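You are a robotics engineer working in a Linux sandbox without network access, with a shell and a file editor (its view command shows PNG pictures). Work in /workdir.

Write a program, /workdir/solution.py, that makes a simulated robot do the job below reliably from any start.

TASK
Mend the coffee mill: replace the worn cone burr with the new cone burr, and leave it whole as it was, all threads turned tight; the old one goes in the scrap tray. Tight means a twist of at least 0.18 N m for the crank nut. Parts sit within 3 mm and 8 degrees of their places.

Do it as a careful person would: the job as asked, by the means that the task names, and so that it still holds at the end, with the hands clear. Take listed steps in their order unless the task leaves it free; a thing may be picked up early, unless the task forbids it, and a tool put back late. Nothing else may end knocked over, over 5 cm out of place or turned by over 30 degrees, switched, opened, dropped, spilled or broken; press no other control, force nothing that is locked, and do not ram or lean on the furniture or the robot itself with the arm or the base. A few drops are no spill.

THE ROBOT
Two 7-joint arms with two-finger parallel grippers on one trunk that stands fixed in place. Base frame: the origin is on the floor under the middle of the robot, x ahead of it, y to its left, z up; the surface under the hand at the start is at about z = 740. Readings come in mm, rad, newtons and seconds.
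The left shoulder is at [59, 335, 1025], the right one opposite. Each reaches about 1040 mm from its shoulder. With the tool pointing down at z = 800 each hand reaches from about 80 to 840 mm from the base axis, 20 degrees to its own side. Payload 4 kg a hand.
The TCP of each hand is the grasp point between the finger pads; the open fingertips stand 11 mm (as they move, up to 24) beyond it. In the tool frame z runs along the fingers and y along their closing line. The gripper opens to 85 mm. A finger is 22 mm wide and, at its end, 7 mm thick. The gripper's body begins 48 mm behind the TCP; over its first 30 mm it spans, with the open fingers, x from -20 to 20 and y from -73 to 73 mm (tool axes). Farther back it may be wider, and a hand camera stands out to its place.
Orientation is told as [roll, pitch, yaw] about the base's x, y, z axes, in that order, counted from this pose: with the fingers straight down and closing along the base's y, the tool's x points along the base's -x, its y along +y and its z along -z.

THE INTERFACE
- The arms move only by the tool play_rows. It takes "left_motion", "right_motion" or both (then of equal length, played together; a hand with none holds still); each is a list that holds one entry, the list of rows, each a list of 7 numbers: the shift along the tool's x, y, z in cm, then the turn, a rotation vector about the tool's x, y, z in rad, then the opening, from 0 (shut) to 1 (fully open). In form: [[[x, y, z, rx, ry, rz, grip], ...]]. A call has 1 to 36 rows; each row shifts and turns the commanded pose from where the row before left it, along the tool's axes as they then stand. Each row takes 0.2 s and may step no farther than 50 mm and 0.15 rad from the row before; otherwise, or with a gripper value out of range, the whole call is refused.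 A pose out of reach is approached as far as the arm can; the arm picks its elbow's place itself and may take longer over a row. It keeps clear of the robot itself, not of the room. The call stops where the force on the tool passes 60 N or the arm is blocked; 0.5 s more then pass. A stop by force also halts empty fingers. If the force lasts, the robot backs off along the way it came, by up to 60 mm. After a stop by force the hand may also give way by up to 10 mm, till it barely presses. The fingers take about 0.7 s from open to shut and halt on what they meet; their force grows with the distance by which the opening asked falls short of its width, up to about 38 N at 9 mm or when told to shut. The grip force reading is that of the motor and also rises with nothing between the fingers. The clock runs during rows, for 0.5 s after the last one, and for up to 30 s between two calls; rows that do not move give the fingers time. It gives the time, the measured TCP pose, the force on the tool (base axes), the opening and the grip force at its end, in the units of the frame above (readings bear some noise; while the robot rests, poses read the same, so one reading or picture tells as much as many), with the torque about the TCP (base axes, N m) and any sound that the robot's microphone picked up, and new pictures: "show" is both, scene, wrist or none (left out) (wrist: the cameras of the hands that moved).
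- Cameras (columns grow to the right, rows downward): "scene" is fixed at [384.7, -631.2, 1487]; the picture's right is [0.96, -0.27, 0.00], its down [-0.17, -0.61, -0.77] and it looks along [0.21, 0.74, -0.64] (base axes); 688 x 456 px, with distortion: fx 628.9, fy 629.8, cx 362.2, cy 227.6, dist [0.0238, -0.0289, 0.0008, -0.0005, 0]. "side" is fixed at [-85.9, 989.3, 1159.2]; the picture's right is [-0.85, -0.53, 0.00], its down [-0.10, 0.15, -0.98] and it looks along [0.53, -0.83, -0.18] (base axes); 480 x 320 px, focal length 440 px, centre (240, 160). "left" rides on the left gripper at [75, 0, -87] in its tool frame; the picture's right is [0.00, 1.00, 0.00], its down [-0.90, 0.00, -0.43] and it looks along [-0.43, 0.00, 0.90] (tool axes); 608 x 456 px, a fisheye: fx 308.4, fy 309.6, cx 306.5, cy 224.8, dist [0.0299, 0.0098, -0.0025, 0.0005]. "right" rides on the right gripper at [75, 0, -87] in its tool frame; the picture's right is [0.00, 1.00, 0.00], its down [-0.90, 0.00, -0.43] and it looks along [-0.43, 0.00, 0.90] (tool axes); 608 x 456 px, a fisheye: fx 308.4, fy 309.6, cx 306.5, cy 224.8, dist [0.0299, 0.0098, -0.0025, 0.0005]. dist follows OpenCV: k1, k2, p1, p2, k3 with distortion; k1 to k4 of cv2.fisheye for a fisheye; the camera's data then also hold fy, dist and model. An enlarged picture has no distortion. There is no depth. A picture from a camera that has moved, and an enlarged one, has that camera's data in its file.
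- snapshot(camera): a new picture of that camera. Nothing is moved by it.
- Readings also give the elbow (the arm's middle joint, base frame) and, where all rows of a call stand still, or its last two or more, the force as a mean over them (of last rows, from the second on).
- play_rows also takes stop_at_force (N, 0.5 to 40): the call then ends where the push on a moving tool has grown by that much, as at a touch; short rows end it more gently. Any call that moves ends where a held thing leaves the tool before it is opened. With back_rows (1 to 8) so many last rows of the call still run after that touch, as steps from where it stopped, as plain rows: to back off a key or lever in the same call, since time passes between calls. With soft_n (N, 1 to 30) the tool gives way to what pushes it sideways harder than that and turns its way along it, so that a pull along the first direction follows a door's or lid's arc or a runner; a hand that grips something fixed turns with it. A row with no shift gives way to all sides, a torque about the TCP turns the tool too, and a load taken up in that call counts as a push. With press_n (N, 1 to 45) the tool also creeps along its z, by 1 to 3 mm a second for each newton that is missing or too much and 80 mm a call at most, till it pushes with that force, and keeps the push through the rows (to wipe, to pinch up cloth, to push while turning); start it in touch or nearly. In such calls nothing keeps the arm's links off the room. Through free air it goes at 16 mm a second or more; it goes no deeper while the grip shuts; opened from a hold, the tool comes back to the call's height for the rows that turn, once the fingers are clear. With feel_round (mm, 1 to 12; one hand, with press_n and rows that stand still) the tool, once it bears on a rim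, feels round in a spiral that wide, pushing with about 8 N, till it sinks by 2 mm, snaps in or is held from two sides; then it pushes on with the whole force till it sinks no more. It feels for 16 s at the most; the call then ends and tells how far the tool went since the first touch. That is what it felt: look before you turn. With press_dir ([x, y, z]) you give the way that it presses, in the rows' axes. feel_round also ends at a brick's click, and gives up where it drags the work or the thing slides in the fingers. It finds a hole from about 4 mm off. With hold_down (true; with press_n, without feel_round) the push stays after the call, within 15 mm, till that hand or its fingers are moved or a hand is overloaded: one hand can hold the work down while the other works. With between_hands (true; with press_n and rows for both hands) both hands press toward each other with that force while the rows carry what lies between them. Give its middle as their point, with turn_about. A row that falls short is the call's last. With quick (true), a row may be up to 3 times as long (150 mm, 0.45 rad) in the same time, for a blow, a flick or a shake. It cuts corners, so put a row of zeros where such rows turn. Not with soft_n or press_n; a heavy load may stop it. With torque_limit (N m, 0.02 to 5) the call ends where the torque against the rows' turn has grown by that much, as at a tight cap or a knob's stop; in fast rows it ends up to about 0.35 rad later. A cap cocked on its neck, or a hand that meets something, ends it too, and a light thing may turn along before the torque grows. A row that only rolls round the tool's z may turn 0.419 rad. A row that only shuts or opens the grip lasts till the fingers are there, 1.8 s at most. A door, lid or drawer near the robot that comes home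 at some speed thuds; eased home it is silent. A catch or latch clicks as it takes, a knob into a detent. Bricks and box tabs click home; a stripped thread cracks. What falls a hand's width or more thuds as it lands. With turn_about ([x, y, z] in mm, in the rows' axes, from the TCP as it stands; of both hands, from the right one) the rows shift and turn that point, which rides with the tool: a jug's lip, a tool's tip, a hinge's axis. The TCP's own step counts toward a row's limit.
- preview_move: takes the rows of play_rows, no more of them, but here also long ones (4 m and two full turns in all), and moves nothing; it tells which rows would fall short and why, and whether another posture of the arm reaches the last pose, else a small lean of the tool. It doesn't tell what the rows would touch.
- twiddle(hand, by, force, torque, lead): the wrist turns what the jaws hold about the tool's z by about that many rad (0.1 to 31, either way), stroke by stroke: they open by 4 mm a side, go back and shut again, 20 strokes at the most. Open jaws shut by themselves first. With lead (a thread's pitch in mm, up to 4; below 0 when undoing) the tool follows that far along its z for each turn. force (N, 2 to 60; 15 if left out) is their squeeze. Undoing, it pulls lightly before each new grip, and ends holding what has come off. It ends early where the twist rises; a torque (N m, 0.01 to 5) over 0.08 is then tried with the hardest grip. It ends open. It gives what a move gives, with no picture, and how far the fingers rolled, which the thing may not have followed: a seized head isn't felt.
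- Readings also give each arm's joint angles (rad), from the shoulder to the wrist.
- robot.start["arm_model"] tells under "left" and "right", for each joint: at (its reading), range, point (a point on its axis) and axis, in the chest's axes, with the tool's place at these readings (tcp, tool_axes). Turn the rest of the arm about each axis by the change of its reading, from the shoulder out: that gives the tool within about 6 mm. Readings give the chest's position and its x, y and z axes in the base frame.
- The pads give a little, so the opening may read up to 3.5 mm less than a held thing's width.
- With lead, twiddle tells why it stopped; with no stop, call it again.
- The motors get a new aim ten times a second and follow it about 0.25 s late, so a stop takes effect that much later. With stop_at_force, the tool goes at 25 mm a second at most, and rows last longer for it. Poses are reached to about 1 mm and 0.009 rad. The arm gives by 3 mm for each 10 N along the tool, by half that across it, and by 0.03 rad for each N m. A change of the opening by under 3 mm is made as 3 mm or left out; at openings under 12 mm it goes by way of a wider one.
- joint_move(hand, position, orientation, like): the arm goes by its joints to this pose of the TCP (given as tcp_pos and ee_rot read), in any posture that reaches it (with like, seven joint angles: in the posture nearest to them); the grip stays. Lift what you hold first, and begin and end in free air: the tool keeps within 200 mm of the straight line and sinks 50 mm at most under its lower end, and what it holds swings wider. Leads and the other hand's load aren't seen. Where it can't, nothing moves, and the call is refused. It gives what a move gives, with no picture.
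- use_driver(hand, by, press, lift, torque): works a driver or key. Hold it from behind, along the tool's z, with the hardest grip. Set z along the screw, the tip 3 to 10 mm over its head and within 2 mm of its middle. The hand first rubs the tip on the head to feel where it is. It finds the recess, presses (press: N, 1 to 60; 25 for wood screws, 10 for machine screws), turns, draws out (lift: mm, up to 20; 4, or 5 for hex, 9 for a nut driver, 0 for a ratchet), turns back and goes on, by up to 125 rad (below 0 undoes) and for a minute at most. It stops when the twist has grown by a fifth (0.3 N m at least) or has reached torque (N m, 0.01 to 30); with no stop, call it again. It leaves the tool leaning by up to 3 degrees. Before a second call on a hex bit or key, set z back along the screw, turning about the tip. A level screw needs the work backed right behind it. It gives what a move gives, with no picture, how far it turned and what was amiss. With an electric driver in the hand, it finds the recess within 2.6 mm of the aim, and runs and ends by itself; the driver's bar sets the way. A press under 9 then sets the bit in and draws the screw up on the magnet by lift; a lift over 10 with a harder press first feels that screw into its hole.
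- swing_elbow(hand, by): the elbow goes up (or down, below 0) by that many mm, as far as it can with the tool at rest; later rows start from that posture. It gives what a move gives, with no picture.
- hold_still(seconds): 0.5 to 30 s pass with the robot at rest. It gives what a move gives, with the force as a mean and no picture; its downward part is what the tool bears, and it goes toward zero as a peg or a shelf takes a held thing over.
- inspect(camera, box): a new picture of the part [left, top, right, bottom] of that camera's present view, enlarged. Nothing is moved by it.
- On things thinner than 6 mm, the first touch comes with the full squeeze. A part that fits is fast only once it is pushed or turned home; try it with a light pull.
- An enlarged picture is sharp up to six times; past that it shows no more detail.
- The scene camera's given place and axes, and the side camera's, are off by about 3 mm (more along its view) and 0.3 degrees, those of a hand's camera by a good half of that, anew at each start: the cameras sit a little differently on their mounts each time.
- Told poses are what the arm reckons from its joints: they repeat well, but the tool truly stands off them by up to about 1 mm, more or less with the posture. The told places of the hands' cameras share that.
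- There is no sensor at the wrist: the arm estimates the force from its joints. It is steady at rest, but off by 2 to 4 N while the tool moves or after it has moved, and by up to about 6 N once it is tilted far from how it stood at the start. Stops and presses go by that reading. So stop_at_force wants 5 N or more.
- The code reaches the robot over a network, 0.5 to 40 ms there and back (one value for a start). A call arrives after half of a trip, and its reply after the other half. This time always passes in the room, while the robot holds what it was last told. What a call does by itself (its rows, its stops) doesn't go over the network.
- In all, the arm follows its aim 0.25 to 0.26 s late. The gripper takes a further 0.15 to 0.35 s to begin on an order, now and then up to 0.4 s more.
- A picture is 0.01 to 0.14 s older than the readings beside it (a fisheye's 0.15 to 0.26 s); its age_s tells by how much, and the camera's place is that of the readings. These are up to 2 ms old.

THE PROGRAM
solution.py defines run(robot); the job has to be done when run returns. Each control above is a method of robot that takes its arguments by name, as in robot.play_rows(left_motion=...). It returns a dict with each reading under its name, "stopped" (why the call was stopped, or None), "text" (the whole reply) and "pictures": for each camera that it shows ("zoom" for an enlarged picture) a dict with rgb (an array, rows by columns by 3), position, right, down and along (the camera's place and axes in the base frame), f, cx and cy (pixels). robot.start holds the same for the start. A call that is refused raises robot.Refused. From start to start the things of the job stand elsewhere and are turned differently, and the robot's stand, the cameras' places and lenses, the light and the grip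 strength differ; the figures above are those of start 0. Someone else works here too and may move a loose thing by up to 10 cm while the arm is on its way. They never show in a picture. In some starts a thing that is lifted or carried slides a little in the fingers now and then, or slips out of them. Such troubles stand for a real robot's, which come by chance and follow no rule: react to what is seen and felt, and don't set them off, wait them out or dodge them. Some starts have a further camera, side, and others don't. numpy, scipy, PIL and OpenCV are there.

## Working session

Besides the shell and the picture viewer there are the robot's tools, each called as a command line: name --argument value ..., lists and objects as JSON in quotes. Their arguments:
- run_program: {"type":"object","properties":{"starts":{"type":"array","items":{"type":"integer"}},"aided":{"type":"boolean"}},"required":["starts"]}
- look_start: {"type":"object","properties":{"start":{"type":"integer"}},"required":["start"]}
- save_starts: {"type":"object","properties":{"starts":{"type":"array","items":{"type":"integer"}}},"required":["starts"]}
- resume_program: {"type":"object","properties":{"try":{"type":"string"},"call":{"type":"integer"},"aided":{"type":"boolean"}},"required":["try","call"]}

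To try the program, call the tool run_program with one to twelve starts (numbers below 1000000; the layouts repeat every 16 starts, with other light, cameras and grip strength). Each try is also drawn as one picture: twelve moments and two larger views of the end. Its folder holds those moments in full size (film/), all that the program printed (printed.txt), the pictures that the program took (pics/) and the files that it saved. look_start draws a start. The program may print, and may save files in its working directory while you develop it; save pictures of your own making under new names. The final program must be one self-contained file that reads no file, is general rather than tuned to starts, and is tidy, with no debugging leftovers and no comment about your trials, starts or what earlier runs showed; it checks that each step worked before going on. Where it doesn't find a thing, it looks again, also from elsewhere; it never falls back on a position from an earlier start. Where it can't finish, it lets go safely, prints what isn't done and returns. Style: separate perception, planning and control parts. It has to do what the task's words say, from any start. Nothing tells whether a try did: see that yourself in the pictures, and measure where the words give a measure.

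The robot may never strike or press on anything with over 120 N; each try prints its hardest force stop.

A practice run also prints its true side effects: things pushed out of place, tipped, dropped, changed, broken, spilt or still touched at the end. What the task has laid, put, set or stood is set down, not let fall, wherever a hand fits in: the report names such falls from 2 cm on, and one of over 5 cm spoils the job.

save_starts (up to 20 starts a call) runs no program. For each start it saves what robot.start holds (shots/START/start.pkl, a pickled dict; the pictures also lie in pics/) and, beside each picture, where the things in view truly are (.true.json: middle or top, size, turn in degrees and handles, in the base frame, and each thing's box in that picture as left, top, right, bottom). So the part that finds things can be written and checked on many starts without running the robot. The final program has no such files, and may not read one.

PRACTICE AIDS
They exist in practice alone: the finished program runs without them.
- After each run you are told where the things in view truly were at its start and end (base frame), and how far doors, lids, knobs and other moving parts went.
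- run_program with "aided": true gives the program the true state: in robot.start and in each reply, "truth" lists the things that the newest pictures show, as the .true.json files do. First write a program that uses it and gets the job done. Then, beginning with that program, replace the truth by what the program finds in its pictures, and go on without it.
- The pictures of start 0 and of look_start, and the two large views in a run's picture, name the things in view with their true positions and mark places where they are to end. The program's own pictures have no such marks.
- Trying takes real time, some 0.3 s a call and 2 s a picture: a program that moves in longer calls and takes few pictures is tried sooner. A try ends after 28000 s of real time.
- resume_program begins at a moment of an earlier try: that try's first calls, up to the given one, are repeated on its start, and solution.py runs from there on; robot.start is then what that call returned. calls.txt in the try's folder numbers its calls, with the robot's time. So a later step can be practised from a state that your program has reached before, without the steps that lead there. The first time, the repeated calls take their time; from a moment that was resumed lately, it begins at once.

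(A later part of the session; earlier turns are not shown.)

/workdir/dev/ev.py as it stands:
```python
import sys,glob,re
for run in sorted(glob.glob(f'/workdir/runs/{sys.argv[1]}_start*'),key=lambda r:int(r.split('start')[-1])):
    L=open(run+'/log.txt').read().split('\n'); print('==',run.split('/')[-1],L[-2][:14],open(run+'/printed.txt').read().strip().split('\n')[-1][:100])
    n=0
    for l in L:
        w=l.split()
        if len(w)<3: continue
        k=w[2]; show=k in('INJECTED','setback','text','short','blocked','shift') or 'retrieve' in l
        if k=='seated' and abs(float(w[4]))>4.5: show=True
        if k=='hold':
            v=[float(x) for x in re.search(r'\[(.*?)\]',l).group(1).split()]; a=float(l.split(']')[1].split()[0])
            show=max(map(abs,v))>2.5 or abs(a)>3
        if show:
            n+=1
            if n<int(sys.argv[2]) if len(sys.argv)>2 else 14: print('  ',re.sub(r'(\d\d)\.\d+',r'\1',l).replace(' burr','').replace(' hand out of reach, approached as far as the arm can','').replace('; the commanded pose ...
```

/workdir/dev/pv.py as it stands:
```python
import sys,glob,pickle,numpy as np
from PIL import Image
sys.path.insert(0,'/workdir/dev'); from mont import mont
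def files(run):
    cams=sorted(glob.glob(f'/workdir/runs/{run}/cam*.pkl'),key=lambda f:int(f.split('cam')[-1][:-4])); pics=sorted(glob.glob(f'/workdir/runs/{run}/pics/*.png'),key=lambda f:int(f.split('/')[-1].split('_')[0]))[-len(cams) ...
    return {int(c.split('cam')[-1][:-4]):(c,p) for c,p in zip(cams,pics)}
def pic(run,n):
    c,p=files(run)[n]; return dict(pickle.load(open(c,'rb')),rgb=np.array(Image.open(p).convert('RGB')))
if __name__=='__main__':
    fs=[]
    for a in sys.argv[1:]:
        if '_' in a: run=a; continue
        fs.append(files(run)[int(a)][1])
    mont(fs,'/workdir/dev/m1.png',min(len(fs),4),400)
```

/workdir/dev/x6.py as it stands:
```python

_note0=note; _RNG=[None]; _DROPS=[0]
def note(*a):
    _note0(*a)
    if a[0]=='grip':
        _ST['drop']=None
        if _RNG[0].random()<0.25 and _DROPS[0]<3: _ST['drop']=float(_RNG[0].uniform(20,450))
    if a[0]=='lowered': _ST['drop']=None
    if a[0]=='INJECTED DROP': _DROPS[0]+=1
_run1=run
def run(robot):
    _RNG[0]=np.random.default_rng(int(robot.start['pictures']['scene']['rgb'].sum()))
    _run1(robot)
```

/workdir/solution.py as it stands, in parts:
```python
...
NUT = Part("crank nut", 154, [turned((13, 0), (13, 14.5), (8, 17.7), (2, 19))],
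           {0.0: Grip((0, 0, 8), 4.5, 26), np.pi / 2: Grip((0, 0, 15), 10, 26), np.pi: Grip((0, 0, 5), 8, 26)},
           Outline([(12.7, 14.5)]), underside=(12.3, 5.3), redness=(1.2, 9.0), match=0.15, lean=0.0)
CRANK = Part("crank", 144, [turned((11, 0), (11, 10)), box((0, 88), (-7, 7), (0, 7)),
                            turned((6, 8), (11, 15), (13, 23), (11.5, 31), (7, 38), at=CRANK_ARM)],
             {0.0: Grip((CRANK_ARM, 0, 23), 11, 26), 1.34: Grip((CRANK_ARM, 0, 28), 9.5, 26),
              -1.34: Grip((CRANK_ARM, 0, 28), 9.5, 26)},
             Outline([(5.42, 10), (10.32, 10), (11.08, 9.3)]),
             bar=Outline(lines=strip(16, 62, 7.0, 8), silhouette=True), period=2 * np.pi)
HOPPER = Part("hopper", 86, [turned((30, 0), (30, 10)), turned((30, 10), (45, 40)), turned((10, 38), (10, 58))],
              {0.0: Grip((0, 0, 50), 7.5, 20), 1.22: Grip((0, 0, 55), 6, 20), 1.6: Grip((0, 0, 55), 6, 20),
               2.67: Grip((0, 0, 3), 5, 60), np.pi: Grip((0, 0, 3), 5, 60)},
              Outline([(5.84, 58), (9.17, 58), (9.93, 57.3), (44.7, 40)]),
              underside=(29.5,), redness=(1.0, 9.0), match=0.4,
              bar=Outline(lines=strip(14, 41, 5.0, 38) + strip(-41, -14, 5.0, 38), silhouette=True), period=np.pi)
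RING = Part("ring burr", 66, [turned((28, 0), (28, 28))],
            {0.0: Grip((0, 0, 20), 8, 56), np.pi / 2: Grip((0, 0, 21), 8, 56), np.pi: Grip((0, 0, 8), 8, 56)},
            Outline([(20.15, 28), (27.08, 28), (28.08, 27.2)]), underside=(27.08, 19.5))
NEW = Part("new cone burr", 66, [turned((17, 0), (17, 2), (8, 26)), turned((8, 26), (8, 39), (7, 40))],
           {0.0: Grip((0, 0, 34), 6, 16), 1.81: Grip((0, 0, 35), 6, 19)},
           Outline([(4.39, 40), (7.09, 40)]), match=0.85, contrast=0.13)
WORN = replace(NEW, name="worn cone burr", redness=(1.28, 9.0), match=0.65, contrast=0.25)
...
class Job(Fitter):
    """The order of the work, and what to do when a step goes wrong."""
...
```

```bash
cd /workdir; awk '$1>=17 && $1<=82' runs/056_start9/log.txt | grep -E "cover|recognise worn cone burr \[(5[6-9]|6[0-3])[0-9.]+ ([0-9]{2}|1[0-2][0-9])\." | cut -c1-130; grep -E "pick|measure crank \[" runs/056_start9/log.txt | cut -c1-130; python3 dev/pv.py 056_start9 19 41 42
```

```text
19 637s recognise worn cone burr [606.00 80.00 739.71] [618.47 77.73 739.71] 112.30 103.71 0.57 1.64  <T 613 75 z745 y-95 t37>
19 637s cover worn cone burr [0.38]  <T 613 75 z745 y-95 t37>
24 640s recognise worn cone burr [598.00 74.00 739.71] [621.23 77.40 739.71] 104.28 103.71 0.58 1.65  <T 613 75 z745 y-95 t37>
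24 640s cover worn cone burr [0.22 0.28 0.14]  <T 613 75 z745 y-95 t37>
29 644s recognise worn cone burr [618.00 102.00 739.71] [619.13 85.00 739.71] 128.34 103.71 0.59 1.63  <T 613 75 z745 y-95 t37>
30 644s cover worn cone burr [0.00 0.16 0.18 0.00]  <T 613 75 z745 y-95 t37>
38 648s recognise worn cone burr [610.00 78.00 739.71] [619.63 70.63 739.71] 84.22 103.71 0.57 1.65  <T 613 75 z745 y-95 t37>
38 648s cover worn cone burr [0.12 0.06 0.12 0.06 0.13 0.14]  <T 613 75 z745 y-95 t37>
41 654s recognise worn cone burr [618.47 77.73 739.71] [612.23 77.17 739.71] 128.34 157.56 0.36 1.65  <T 613 75 z745 y-95 t37>
54 686s recognise worn cone burr [608.00 82.00 739.71] [618.20 78.03 739.71] 112.30 103.71 0.57 1.64  <T 613 75 z745 y-95 t37>
55 686s cover worn cone burr [0.35 0.05]  <T 613 75 z745 y-95 t37>
60 698s cover worn cone burr [0.00 0.26 0.25]  <T 613 75 z745 y-95 t37>
64 714s recognise worn cone burr [618.00 102.00 739.71] [619.13 84.43 739.71] 124.33 103.71 0.58 1.64  <T 613 75 z745 y-95 t37>
64 714s cover worn cone burr [0.00 0.17]  <T 613 75 z745 y-95 t37>
70 726s recognise worn cone burr [610.00 78.00 739.71] [619.63 70.63 739.71] 84.22 103.71 0.55 1.66  <T 613 75 z745 y-95 t37>
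70 726s cover worn cone burr [0.02 0.00 0.00 0.16]  <T 613 75 z745 y-95 t37>
73 745s recognise worn cone burr [618.20 78.03 739.71] [610.83 72.93 739.71] 96.26 103.71 0.38 1.64  <T 613 75 z745 y-95 t37>
75 751s pick new cone burr 0.34 60.28  <T 481 177 z740 y88 t0>
159 906s pick ring burr -0.97 0.00  <T 398 -159 z740 y-111 t0>
239 1060s pick hopper -1.28 30.66  <T 435 -33 z740 y-9 t0>
329 1236s pick crank 0.54 9675.01  <T 361 22 z734 y-59 t77>
407 1421s measure crank [409.01 18.78 739.43] 0.76 0.86 1.06  <T 432 -17 z740 y-58 t0>
413 1441s pick crank 0.60 3138.89  <T 432 -17 z740 y-58 t0>
436 1480s measure crank [409.53 17.22 737.51] 0.88 0.89 1.04  <T 432 -17 z740 y-58 t0>
456 1533s measure crank [343.52 144.54 739.14] 0.79 0.87 1.06  <T 374 115 z740 y-43 t0>
460 1538s pick crank 0.83 0.34  <T 374 115 z740 y-43 t0>
463 1545s measure crank [344.16 144.40 739.28] 0.82 0.96 1.06  <T 374 115 z740 y-43 t0>
471 1558s measure crank [657.30 18.79 927.74] 0.79 0.81 1.09  <T 656 -23 z928 y-91 t0>
478 1566s measure crank [686.50 19.47 884.05] 0.65 0.77 1.09  <T 685 -23 z883 y-92 t0>
554 1715s pick crank nut -0.51 1.20  <T 565 -16 z740 y-98 t0>Traceback (most recent call last):
  File "/workdir/dev/pv.py", line 13, in <module>
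    fs.append(files(run)[int(a)][1])
              ~~~~~~~~~~^^^^^^^^
KeyError: 42
```

```bash
cd /workdir; python3 dev/pv.py 056_start9 19 41 73
```

```text
(no output)
```

View /workdir/dev/m1.png

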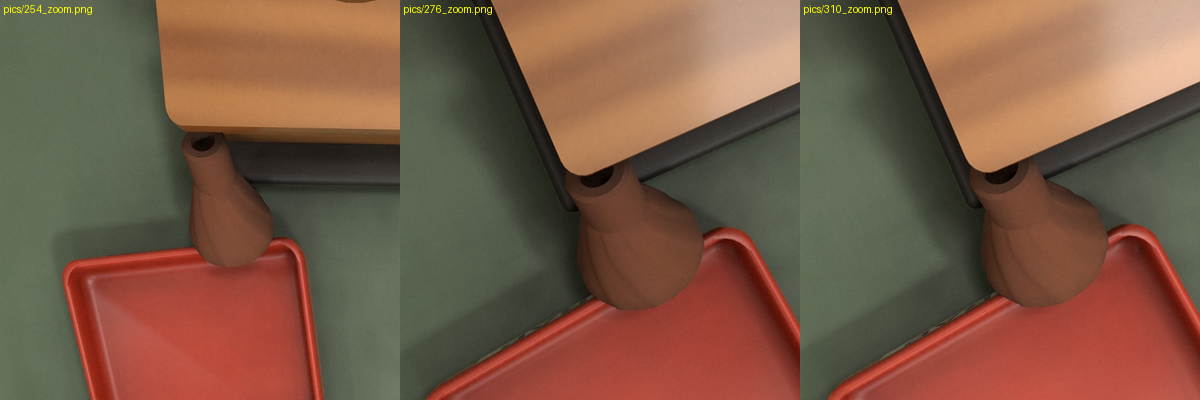

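```bash
cd /workdir; cp -r src old/src_056; cat > dev/x11.py <<'E'

_note2=note; _JOB=[None]; _init=Job.__init__
def _i(self,robot): _init(self,robot); _JOB[0]=self
Job.__init__=_i
def note(*a):
    _note2(*a)
    if a[0]=='setback' and 'slipped' in a[2]:
        for p in (NUT,CRANK,HOPPER,RING,NEW,WORN):
            if p.name==a[1]: _JOB[0].failed_grips[p]=2
E
cat src/[a-g]_*.py dev/spy.py dev/x6.py dev/x11.py > solution.py
```

```text
(no output)
```

run_program --starts '[14,15,16,20]' --aided true

```text
start 14: the program ran to its end; ended at 1298 s after 590 calls; force stops 0; side effects: cm worn was dropped, not set down; picture: runs/057_start14/film.png
truly, at the start (base frame, mm): coffee mill middle [660.0, -12.0, 822.0], turned -88.0 degrees; cone burr middle [620.0, 139.0, 760.0], turned -170.0 degrees; ring burr middle [660.0, -12.0, 820.0], turned -88.0 degrees; mill hopper middle [660.0, -12.0, 855.0], turned -88.0 degrees; mill crank middle [662.0, -54.0, 903.0], turned -88.0 degrees; crank nut middle [660.0, -12.0, 903.0], turned -88.0 degrees; worn cone burr middle [660.0, -12.0, 826.0], turned -88.0 degrees; scrap tray top [502.0, -5.0, 744.0], turned -40.0 degrees; valve needle middle [611.0, 281.0, 798.0], turned -90.0 degrees; upper post middle [611.0, 328.0, 811.0], turned -90.0 degrees; piston seal middle [531.0, -171.0, 744.0], turned -90.0 degrees; tower shelf middle [421.0, 374.0, 760.0], turned -90.0 degrees; dome nut middle [341.0, 334.0, 749.0], turned -90.0 degrees; piston seal middle [531.0, -256.0, 744.0], turned -90.0 degrees; tower shelf middle [511.0, 374.0, 760.0], turned -90.0 degrees; scrap tray middle [502.0, -5.0, 750.0], turned -40.0 degrees
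truly, at the end (base frame, mm): coffee mill middle [660.0, -12.0, 822.0], turned -88.0 degrees; cone burr middle [620.0, 139.0, 760.0], turned -170.0 degrees; ring burr middle [482.0, 151.0, 754.0], turned -70.0 degrees; mill hopper middle [433.0, -124.0, 769.0], turned -128.0 degrees; mill crank middle [399.0, 115.0, 759.0], turned -45.0 degrees; crank nut middle [554.0, 104.0, 749.0], turned -83.0 degrees; worn cone burr middle [569.0, 10.0, 753.0], turned -66.0 degrees; scrap tray top [501.0, -5.0, 744.0], turned -40.0 degrees; scrap tray middle [501.0, -5.0, 750.0], turned -40.0 degrees; piston seal middle [531.0, -171.0, 744.0], turned -90.0 degrees; lower post middle [611.0, 466.0, 818.0], turned -90.0 degrees; lower post middle [611.0, 420.0, 818.0], turned -90.0 degrees; spacer ring middle [621.0, -171.0, 744.0], turned -90.0 degrees; tower shelf middle [421.0, 374.0, 760.0], turned -90.0 degrees; dome nut middle [341.0, 414.0, 749.0], turned -90.0 degrees; upper post middle [611.0, 374.0, 811.0], turned -90.0 degrees
Setback with the worn cone burr: a part slipped out of the fingers.
Setback with the worn cone burr: something is in the way of the worn cone burr.
Setback with the worn cone burr: something is in the way of the worn cone burr.
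Setback with the worn cone burr: something is in the way of the worn cone burr.
Setback with the worn cone burr: something is in the way of the worn cone burr.
Setback with the worn cone burr: something is in the way of the worn cone burr.
Setback with the worn cone burr: something is in the way of the worn cone burr.
Setback with the worn cone burr: something is in the way of the worn cone burr.
Setback with the worn cone burr: something is in the way of the worn cone burr.
Setback with the worn cone burr: something is in the way of the worn cone burr.
Setback with the worn cone burr: something is in the way of the worn cone burr.
Gave up: something is in the way of the worn cone burr.
Not done: the new cone burr is not fitted properly; the ring burr is not fitted properly; the hopper is not fitted properly; the crank is not fitted properly; the crank nut is not fitted properly; the worn cone burr is not in the scrap tray.

start 15: the program ran to its end; ended at 1255 s after 446 calls; force stops 0; side effects: none; picture: runs/057_start15/film.png
truly, at the start (base frame, mm): coffee mill middle [665.0, -97.0, 822.0], turned -85.0 degrees; cone burr middle [585.0, 74.0, 760.0], turned -50.0 degrees; ring burr middle [665.0, -97.0, 820.0], turned -85.0 degrees; mill hopper middle [665.0, -97.0, 855.0], turned -85.0 degrees; mill crank middle [668.0, -139.0, 903.0], turned -85.0 degrees; crank nut middle [665.0, -97.0, 903.0], turned -85.0 degrees; worn cone burr middle [665.0, -97.0, 826.0], turned -85.0 degrees; scrap tray top [470.0, -23.0, 744.0], turned -96.0 degrees; piston seal middle [531.0, -221.0, 744.0], turned -90.0 degrees; piston seal middle [531.0, -306.0, 744.0], turned -90.0 degrees; dome nut middle [341.0, 284.0, 749.0], turned -90.0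 degrees; valve needle middle [611.0, 231.0, 798.0], turned -90.0 degrees
truly, at the end (base frame, mm): coffee mill middle [665.0, -97.0, 822.0], turned -85.0 degrees; cone burr middle [665.0, -97.0, 826.0], turned -29.0 degrees; ring burr middle [665.0, -97.0, 820.0], turned -81.0 degrees; mill hopper middle [665.0, -97.0, 855.0], turned -85.0 degrees; mill crank middle [668.0, -139.0, 903.0], turned -85.0 degrees; crank nut middle [665.0, -97.0, 903.0], turned -163.0 degrees; worn cone burr middle [472.0, -22.0, 764.0], turned -74.0 degrees; scrap tray top [470.0, -23.0, 744.0], turned -96.0 degrees; scrap tray middle [470.0, -23.0, 750.0], turned -96.0 degrees; valve needle middle [611.0, 231.0, 798.0], turned -90.0 degrees; lower post middle [611.0, 416.0, 818.0], turned -90.0 degrees; tower base middle [536.0, 584.0, 761.0], turned -90.0 degrees; piston seal middle [531.0, -221.0, 744.0], turned -90.0 degrees; lower post middle [611.0, 370.0, 818.0], turned -90.0 degrees; upper post middle [611.0, 278.0, 811.0], turned -90.0 degrees; tower shelf middle [421.0, 324.0, 760.0], turned -90.0 degrees
Setback with the crank nut: a part slipped out of the fingers.
Setback with the new cone burr: the new cone burr is not where it was.
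Setback with the crank: a pose was not reached.
The mill is mended.

start 16: the program ran to its end; ended at 1320 s after 490 calls; force stops 0; side effects: none; picture: runs/057_start16/film.png
truly, at the start (base frame, mm): coffee mill middle [678.0, 29.0, 822.0], turned -72.0 degrees; cone burr middle [634.0, -106.0, 760.0], turned 164.0 degrees; ring burr middle [678.0, 29.0, 820.0], turned -72.0 degrees; mill hopper middle [678.0, 29.0, 855.0], turned -72.0 degrees; mill crank middle [691.0, -11.0, 903.0], turned -72.0 degrees; crank nut middle [678.0, 29.0, 903.0], turned -72.0 degrees; worn cone burr middle [678.0, 29.0, 826.0], turned -72.0 degrees; scrap tray top [516.0, 54.0, 744.0], turned -90.0 degrees; valve needle middle [611.0, 231.0, 798.0], turned -90.0 degrees; tower shelf middle [421.0, 324.0, 760.0], turned -90.0 degrees; upper post middle [611.0, 278.0, 811.0], turned -90.0 degrees; dome nut middle [341.0, 284.0, 749.0], turned -90.0 degrees; tower shelf middle [511.0, 324.0, 760.0], turned -90.0 degrees; upper post middle [611.0, 324.0, 811.0], turned -90.0 degrees; shelf rest middle [466.0, 324.0, 747.0], turned -90.0 degrees; piston seal middle [531.0, -221.0, 744.0], turned -90.0 degrees
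truly, at the end (base frame, mm): coffee mill middle [678.0, 29.0, 822.0], turned -72.0 degrees; cone burr middle [678.0, 29.0, 826.0], turned 174.0 degrees; ring burr middle [678.0, 28.0, 820.0], turned -90.0 degrees; mill hopper middle [678.0, 29.0, 855.0], turned -71.0 degrees; mill crank middle [690.0, -11.0, 903.0], turned -73.0 degrees; crank nut middle [678.0, 29.0, 903.0], turned -85.0 degrees; worn cone burr middle [519.0, 57.0, 764.0], turned -72.0 degrees; scrap tray top [516.0, 54.0, 744.0], turned -90.0 degrees; scrap tray middle [516.0, 54.0, 750.0], turned -90.0 degrees; valve needle middle [611.0, 231.0, 798.0], turned -90.0 degrees; piston seal middle [531.0, -221.0, 744.0], turned -90.0 degrees; spare group head middle [606.0, -486.0, 819.0], turned -90.0 degrees; upper post middle [611.0, 278.0, 811.0], turned -90.0 degrees; spacer ring middle [621.0, -221.0, 744.0], turned -90.0 degrees; piston middle [716.0, -221.0, 804.0], turned -90.0 degrees; upper post middle [611.0, 324.0, 811.0], turned -90.0 degrees
Setback with the ring burr: a part slipped out of the fingers.
Setback with the hopper: a part slipped out of the fingers.
Setback with the crank nut: the crank nut is not between the fingers.
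The mill is mended.

start 20: the program ran to its end; ended at 1637 s after 600 calls; force stops 0; side effects: none; picture: runs/057_start20/film.png
truly, at the start (base frame, mm): coffee mill middle [658.0, -39.0, 822.0], turned -102.0 degrees; cone burr middle [467.0, -61.0, 760.0], turned -69.0 degrees; ring burr middle [658.0, -39.0, 820.0], turned -102.0 degrees; mill hopper middle [658.0, -39.0, 855.0], turned -102.0 degrees; mill crank middle [650.0, -80.0, 903.0], turned -102.0 degrees; crank nut middle [658.0, -39.0, 903.0], turned -102.0 degrees; worn cone burr middle [658.0, -39.0, 826.0], turned -102.0 degrees; scrap tray top [497.0, 48.0, 744.0], turned 1.0 degrees; valve needle middle [611.0, 281.0, 798.0], turned -90.0 degrees; upper post middle [611.0, 328.0, 811.0], turned -90.0 degrees; upper post middle [611.0, 374.0, 811.0], turned -90.0 degrees; tower shelf middle [511.0, 374.0, 760.0], turned -90.0 degrees; lower post middle [611.0, 420.0, 818.0], turned -90.0 degrees; tower shelf middle [421.0, 374.0, 760.0], turned -90.0 degrees; shelf rest middle [466.0, 374.0, 747.0], turned -90.0 degrees; peg board middle [611.0, 374.0, 757.0], turned -90.0 degrees
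truly, at the end (base frame, mm): coffee mill middle [658.0, -39.0, 822.0], turned -102.0 degrees; cone burr middle [659.0, -39.0, 826.0], turned -52.0 degrees; ring burr middle [658.0, -39.0, 820.0], turned -7.0 degrees; mill hopper middle [659.0, -39.0, 855.0], turned 78.0 degrees; mill crank middle [650.0, -80.0, 903.0], turned -103.0 degrees; crank nut middle [658.0, -39.0, 903.0], turned -143.0 degrees; worn cone burr middle [498.0, 48.0, 764.0], turned -86.0 degrees; scrap tray top [497.0, 48.0, 744.0], turned 1.0 degrees; scrap tray middle [497.0, 48.0, 750.0], turned 1.0 degrees; piston seal middle [531.0, -171.0, 744.0], turned -90.0 degrees; lower post middle [611.0, 466.0, 818.0], turned -90.0 degrees; lower post middle [611.0, 420.0, 818.0], turned -90.0 degrees; spacer ring middle [621.0, -171.0, 744.0], turned -90.0 degrees; tower shelf middle [421.0, 374.0, 760.0], turned -90.0 degrees; dome nut middle [341.0, 414.0, 749.0], turned -90.0 degrees; upper post middle [611.0, 374.0, 811.0], turned -90.0 degrees
Setback with the hopper: a part slipped out of the fingers.
Setback with the hopper: a part slipped out of the fingers.
Setback with the hopper: a part slipped out of the fingers.
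The mill is mended.
```

```bash
cd /workdir; python3 dev/ev.py 057 24 | grep -v "hold " | cut -c1-150
```

```text
== 057_start14 589 1298s end  Not done: the new cone burr is not fitted properly; the ring burr is not fitted properly; the hopper
   161 517s INJECTED DROP [503 -6.70 966] 
   161 520s setback worn cone a part slipped out of the fingers  <T 660 -12 z914 y-86 t0>
   165 525s STEP worn cone retrieve  <T 569 10 z731 y-66 t104>
   181 543s shift worn cone NUDGE left [581 -31 773] [559 17 773] [-0.07 0.66 -0.00] 817  <T 569 10 z731 y-66 t104>
   188 567s STEP worn cone retrieve  <T 569 10 z731 y-66 t104>
   209 602s shift worn cone right [573 0.61 768] [1.99 0.33 0.00] False 1955  <T 569 10 z731 y-66 t104>
   216 620s setback worn cone something is in the way of the worn cone  <T 569 10 z731 y-66 t104>
   222 634s STEP worn cone retrieve  <T 569 10 z731 y-66 t104>
   239 654s shift worn cone right [573 -2.37 766] [1.99 -0.00 0.00] False 2002  <T 569 10 z731 y-66 t104>
   246 672s setback worn cone something is in the way of the worn cone  <T 569 10 z731 y-66 t104>
   252 686s STEP worn cone retrieve  <T 569 10 z731 y-66 t104>
   272 707s shift worn cone NUDGE left [581 -31 773] [559 16 773] [-0.07 0.66 -0.00] 817  <T 569 10 z731 y-66 t104>
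   279 731s STEP worn cone retrieve  <T 569 10 z731 y-66 t104>
   299 765s shift worn cone right [572 1.06 768] [-1.15 -0.30 -0.00] False 1948  <T 569 10 z731 y-66 t104>
   306 781s setback worn cone something is in the way of the worn cone  <T 569 10 z731 y-66 t104>
   312 796s STEP worn cone retrieve  <T 569 10 z731 y-66 t104>
   327 815s shift worn cone right [575 -6.13 768] [-1.15 -0.60 -0.00] True 2551  <T 569 10 z731 y-66 t104>
   334 832s setback worn cone something is in the way of the worn cone  <T 569 10 z731 y-66 t104>
   340 846s STEP worn cone retrieve  <T 569 10 z731 y-66 t104>
   356 865s shift worn cone NUDGE right [582 -34 773] [560 13 773] [0.60 0.66 -0.00] 738  <T 569 10 z731 y-66 t104>
   361 880s STEP worn cone retrieve  <T 569 10 z731 y-66 t104>
   379 902s shift worn cone right [573 -2.07 766] [-1.15 0.00 -0.00] False 2024  <T 569 10 z731 y-66 t104>
   386 918s setback worn cone something is in the way of the worn cone  <T 569 10 z731 y-66 t104>
== 057_start15 445 1255s end  The mill is mended.
   75 368s INJECTED DROP [483 -135 974] 
   75 373s setback crank nut a part slipped out of the fingers  <T 664 -98 z948 y85 t0>
   79 379s STEP crank nut retrieve  <T 488 -136 z740 y-55 t0>
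   97 398s shift crank nut NUDGE left [486 -90 772] [486 -135 772] [-1.34 0.66 -0.00] 32  <T 488 -136 z740 y-55 t0>
   105 428s STEP crank nut retrieve  <T 488 -136 z740 y-55 t0>
   218 623s setback new cone the new cone is not where it was  <T 651 17 z740 y-53 t0>
   224 634s STEP new cone retrieve  <T 651 17 z740 y-53 t0>
   307 778s short [367 -262 839] [0.95 -1.01 21] right: row 5 (row 5: joint 4 at its end (1 is at the shoulder); short by 13 mm and 0.0 rad) [-1.19 0.
   308 779s short [367 -262 839] [2.45 -0.81 11] right: row 2 (row 2: joint 4 at its end (1 is at the shoulder); short by 12 mm and 0.0 rad) [-1.18 0.
   308 779s setback crank a pose was not reached  <T 423 -257 z740 y-33 t0>
   314 790s STEP crank retrieve  <T 423 -257 z740 y-33 t0>
   332 817s shift crank right [446 -291 773] [0.96 1.00 -0.00] False 394  <T 423 -257 z740 y-33 t0>
== 057_start16 488 1320s end  The mill is mended.
   194 573s INJECTED DROP [337 -132 950] 
   194 577s setback ring a part slipped out of the fingers  <T 339 -135 z740 y-114 t0>
   199 585s STEP ring retrieve  <T 387 -139 z740 y-114 t0>
   215 605s shift ring NUDGE right [384 -86 773] [384 -146 773] [0.54 -0.30 -0.00] 2000  <T 387 -139 z740 y-114 t0>
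   215 605s STEP ring retrieve  <T 387 -139 z740 y-114 t0>
   262 682s INJECTED DROP [420 -216 974] 
   262 685s setback hopper a part slipped out of the fingers  <T 423 -220 z740 y-103 t0>
   266 692s STEP hopper retrieve  <T 413 -245 z740 y-105 t0>
   289 735s shift hopper NUDGE left [408 -311 773] [408 -234 773] [-1.03 0.66 -0.00] 0.15  <T 413 -245 z740 y-105 t0>
   295 755s STEP hopper retrieve  <T 413 -245 z740 y-105 t0>
   386 926s setback crank nut the crank nut is not between the fingers  <T 542 -64 z740 y-79 t0>
   393 941s STEP crank nut retrieve  <T 471 -53 z740 y-82 t0>
== 057_start20 597 1636s end  The mill is mended.
   215 736s text feel_round the right tool went since the first touch: [-2.1, -1.2, -6.4] / stopped in row 3 (right hand): it sank and bears again, or
   230 762s INJECTED DROP [590 33 983] 
   230 766s setback hopper a part slipped out of the fingers  <T 602 140 z740 y-83 t0>
   234 771s STEP hopper retrieve  <T 602 131 z740 y-85 t0>
   256 801s shift hopper NUDGE right [599 197 772] [599 120 772] [1.21 0.66 -0.00] 1407  <T 602 131 z740 y-85 t0>
   262 822s STEP hopper retrieve  <T 602 131 z740 y-85 t0>
   295 868s INJECTED DROP [583 -70 983] 
   295 872s setback hopper a part slipped out of the fingers  <T 602 108 z740 y-85 t0>
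   299 876s STEP hopper retrieve  <T 471 -62 z722 y-84 t155>
   316 901s shift hopper NUDGE right [541 -63 770] [464 -61 770] [0.59 0.00 -0.00] 2000  <T 471 -62 z722 y-84 t155>
   316 901s STEP hopper retrieve  <T 471 -62 z722 y-84 t155>
   335 931s shift hopper right [457 -62 805] [0.04 0.00 0.00] False 37  <T 471 -62 z722 y-84 t155>
   348 962s STEP hopper retrieve  <T 471 -62 z722 y-84 t155>
   369 995s shift hopper right [362 -219 805] [0.11 0.00 0.00] False 7.79  <T 374 -218 z721 y-74 t154>
   377 1014s INJECTED DROP [362 -220 973] 
   377 1017s setback hopper a part slipped out of the fingers  <T 374 -218 z721 y-74 t154>
   381 1024s STEP hopper retrieve  <T 232 -198 z740 y-141 t0>
   411 1065s shift hopper NUDGE right [235 -267 772] [235 -190 772] [0.42 -0.60 -0.00] 1174  <T 232 -198 z740 y-141 t0>
   417 1086s STEP hopper retrieve  <T 232 -198 z740 y-141 t0>
   451 1138s shift hopper left [223 -163 804] [-0.97 0.00 -0.00] False 9.58  <T 223 -163 z740 y-130 t0>
   494 1237s text feel_round the right tool went since the first touch: [-0.1, 0.0, -32] / stopped in row 3 (right hand): it sank and bears again, or 
```

```bash
cd /workdir && diff -r src old/src_056 && cat dev/final.sh && sh dev/final.sh && wc -l solution.py
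```

```text
cd /workdir; cat src/[a-g]_*.py | grep -vE '^\s*(note\(|if .*: note\()' > solution.py; python3 -m py_compile solution.py; grep -n 'note(\|extra(' solution.py; awk 'length>120 {print FNR": "length}' solution.py; wc solution.py
 1748  9718 84850 solution.py
1748 solution.py
```

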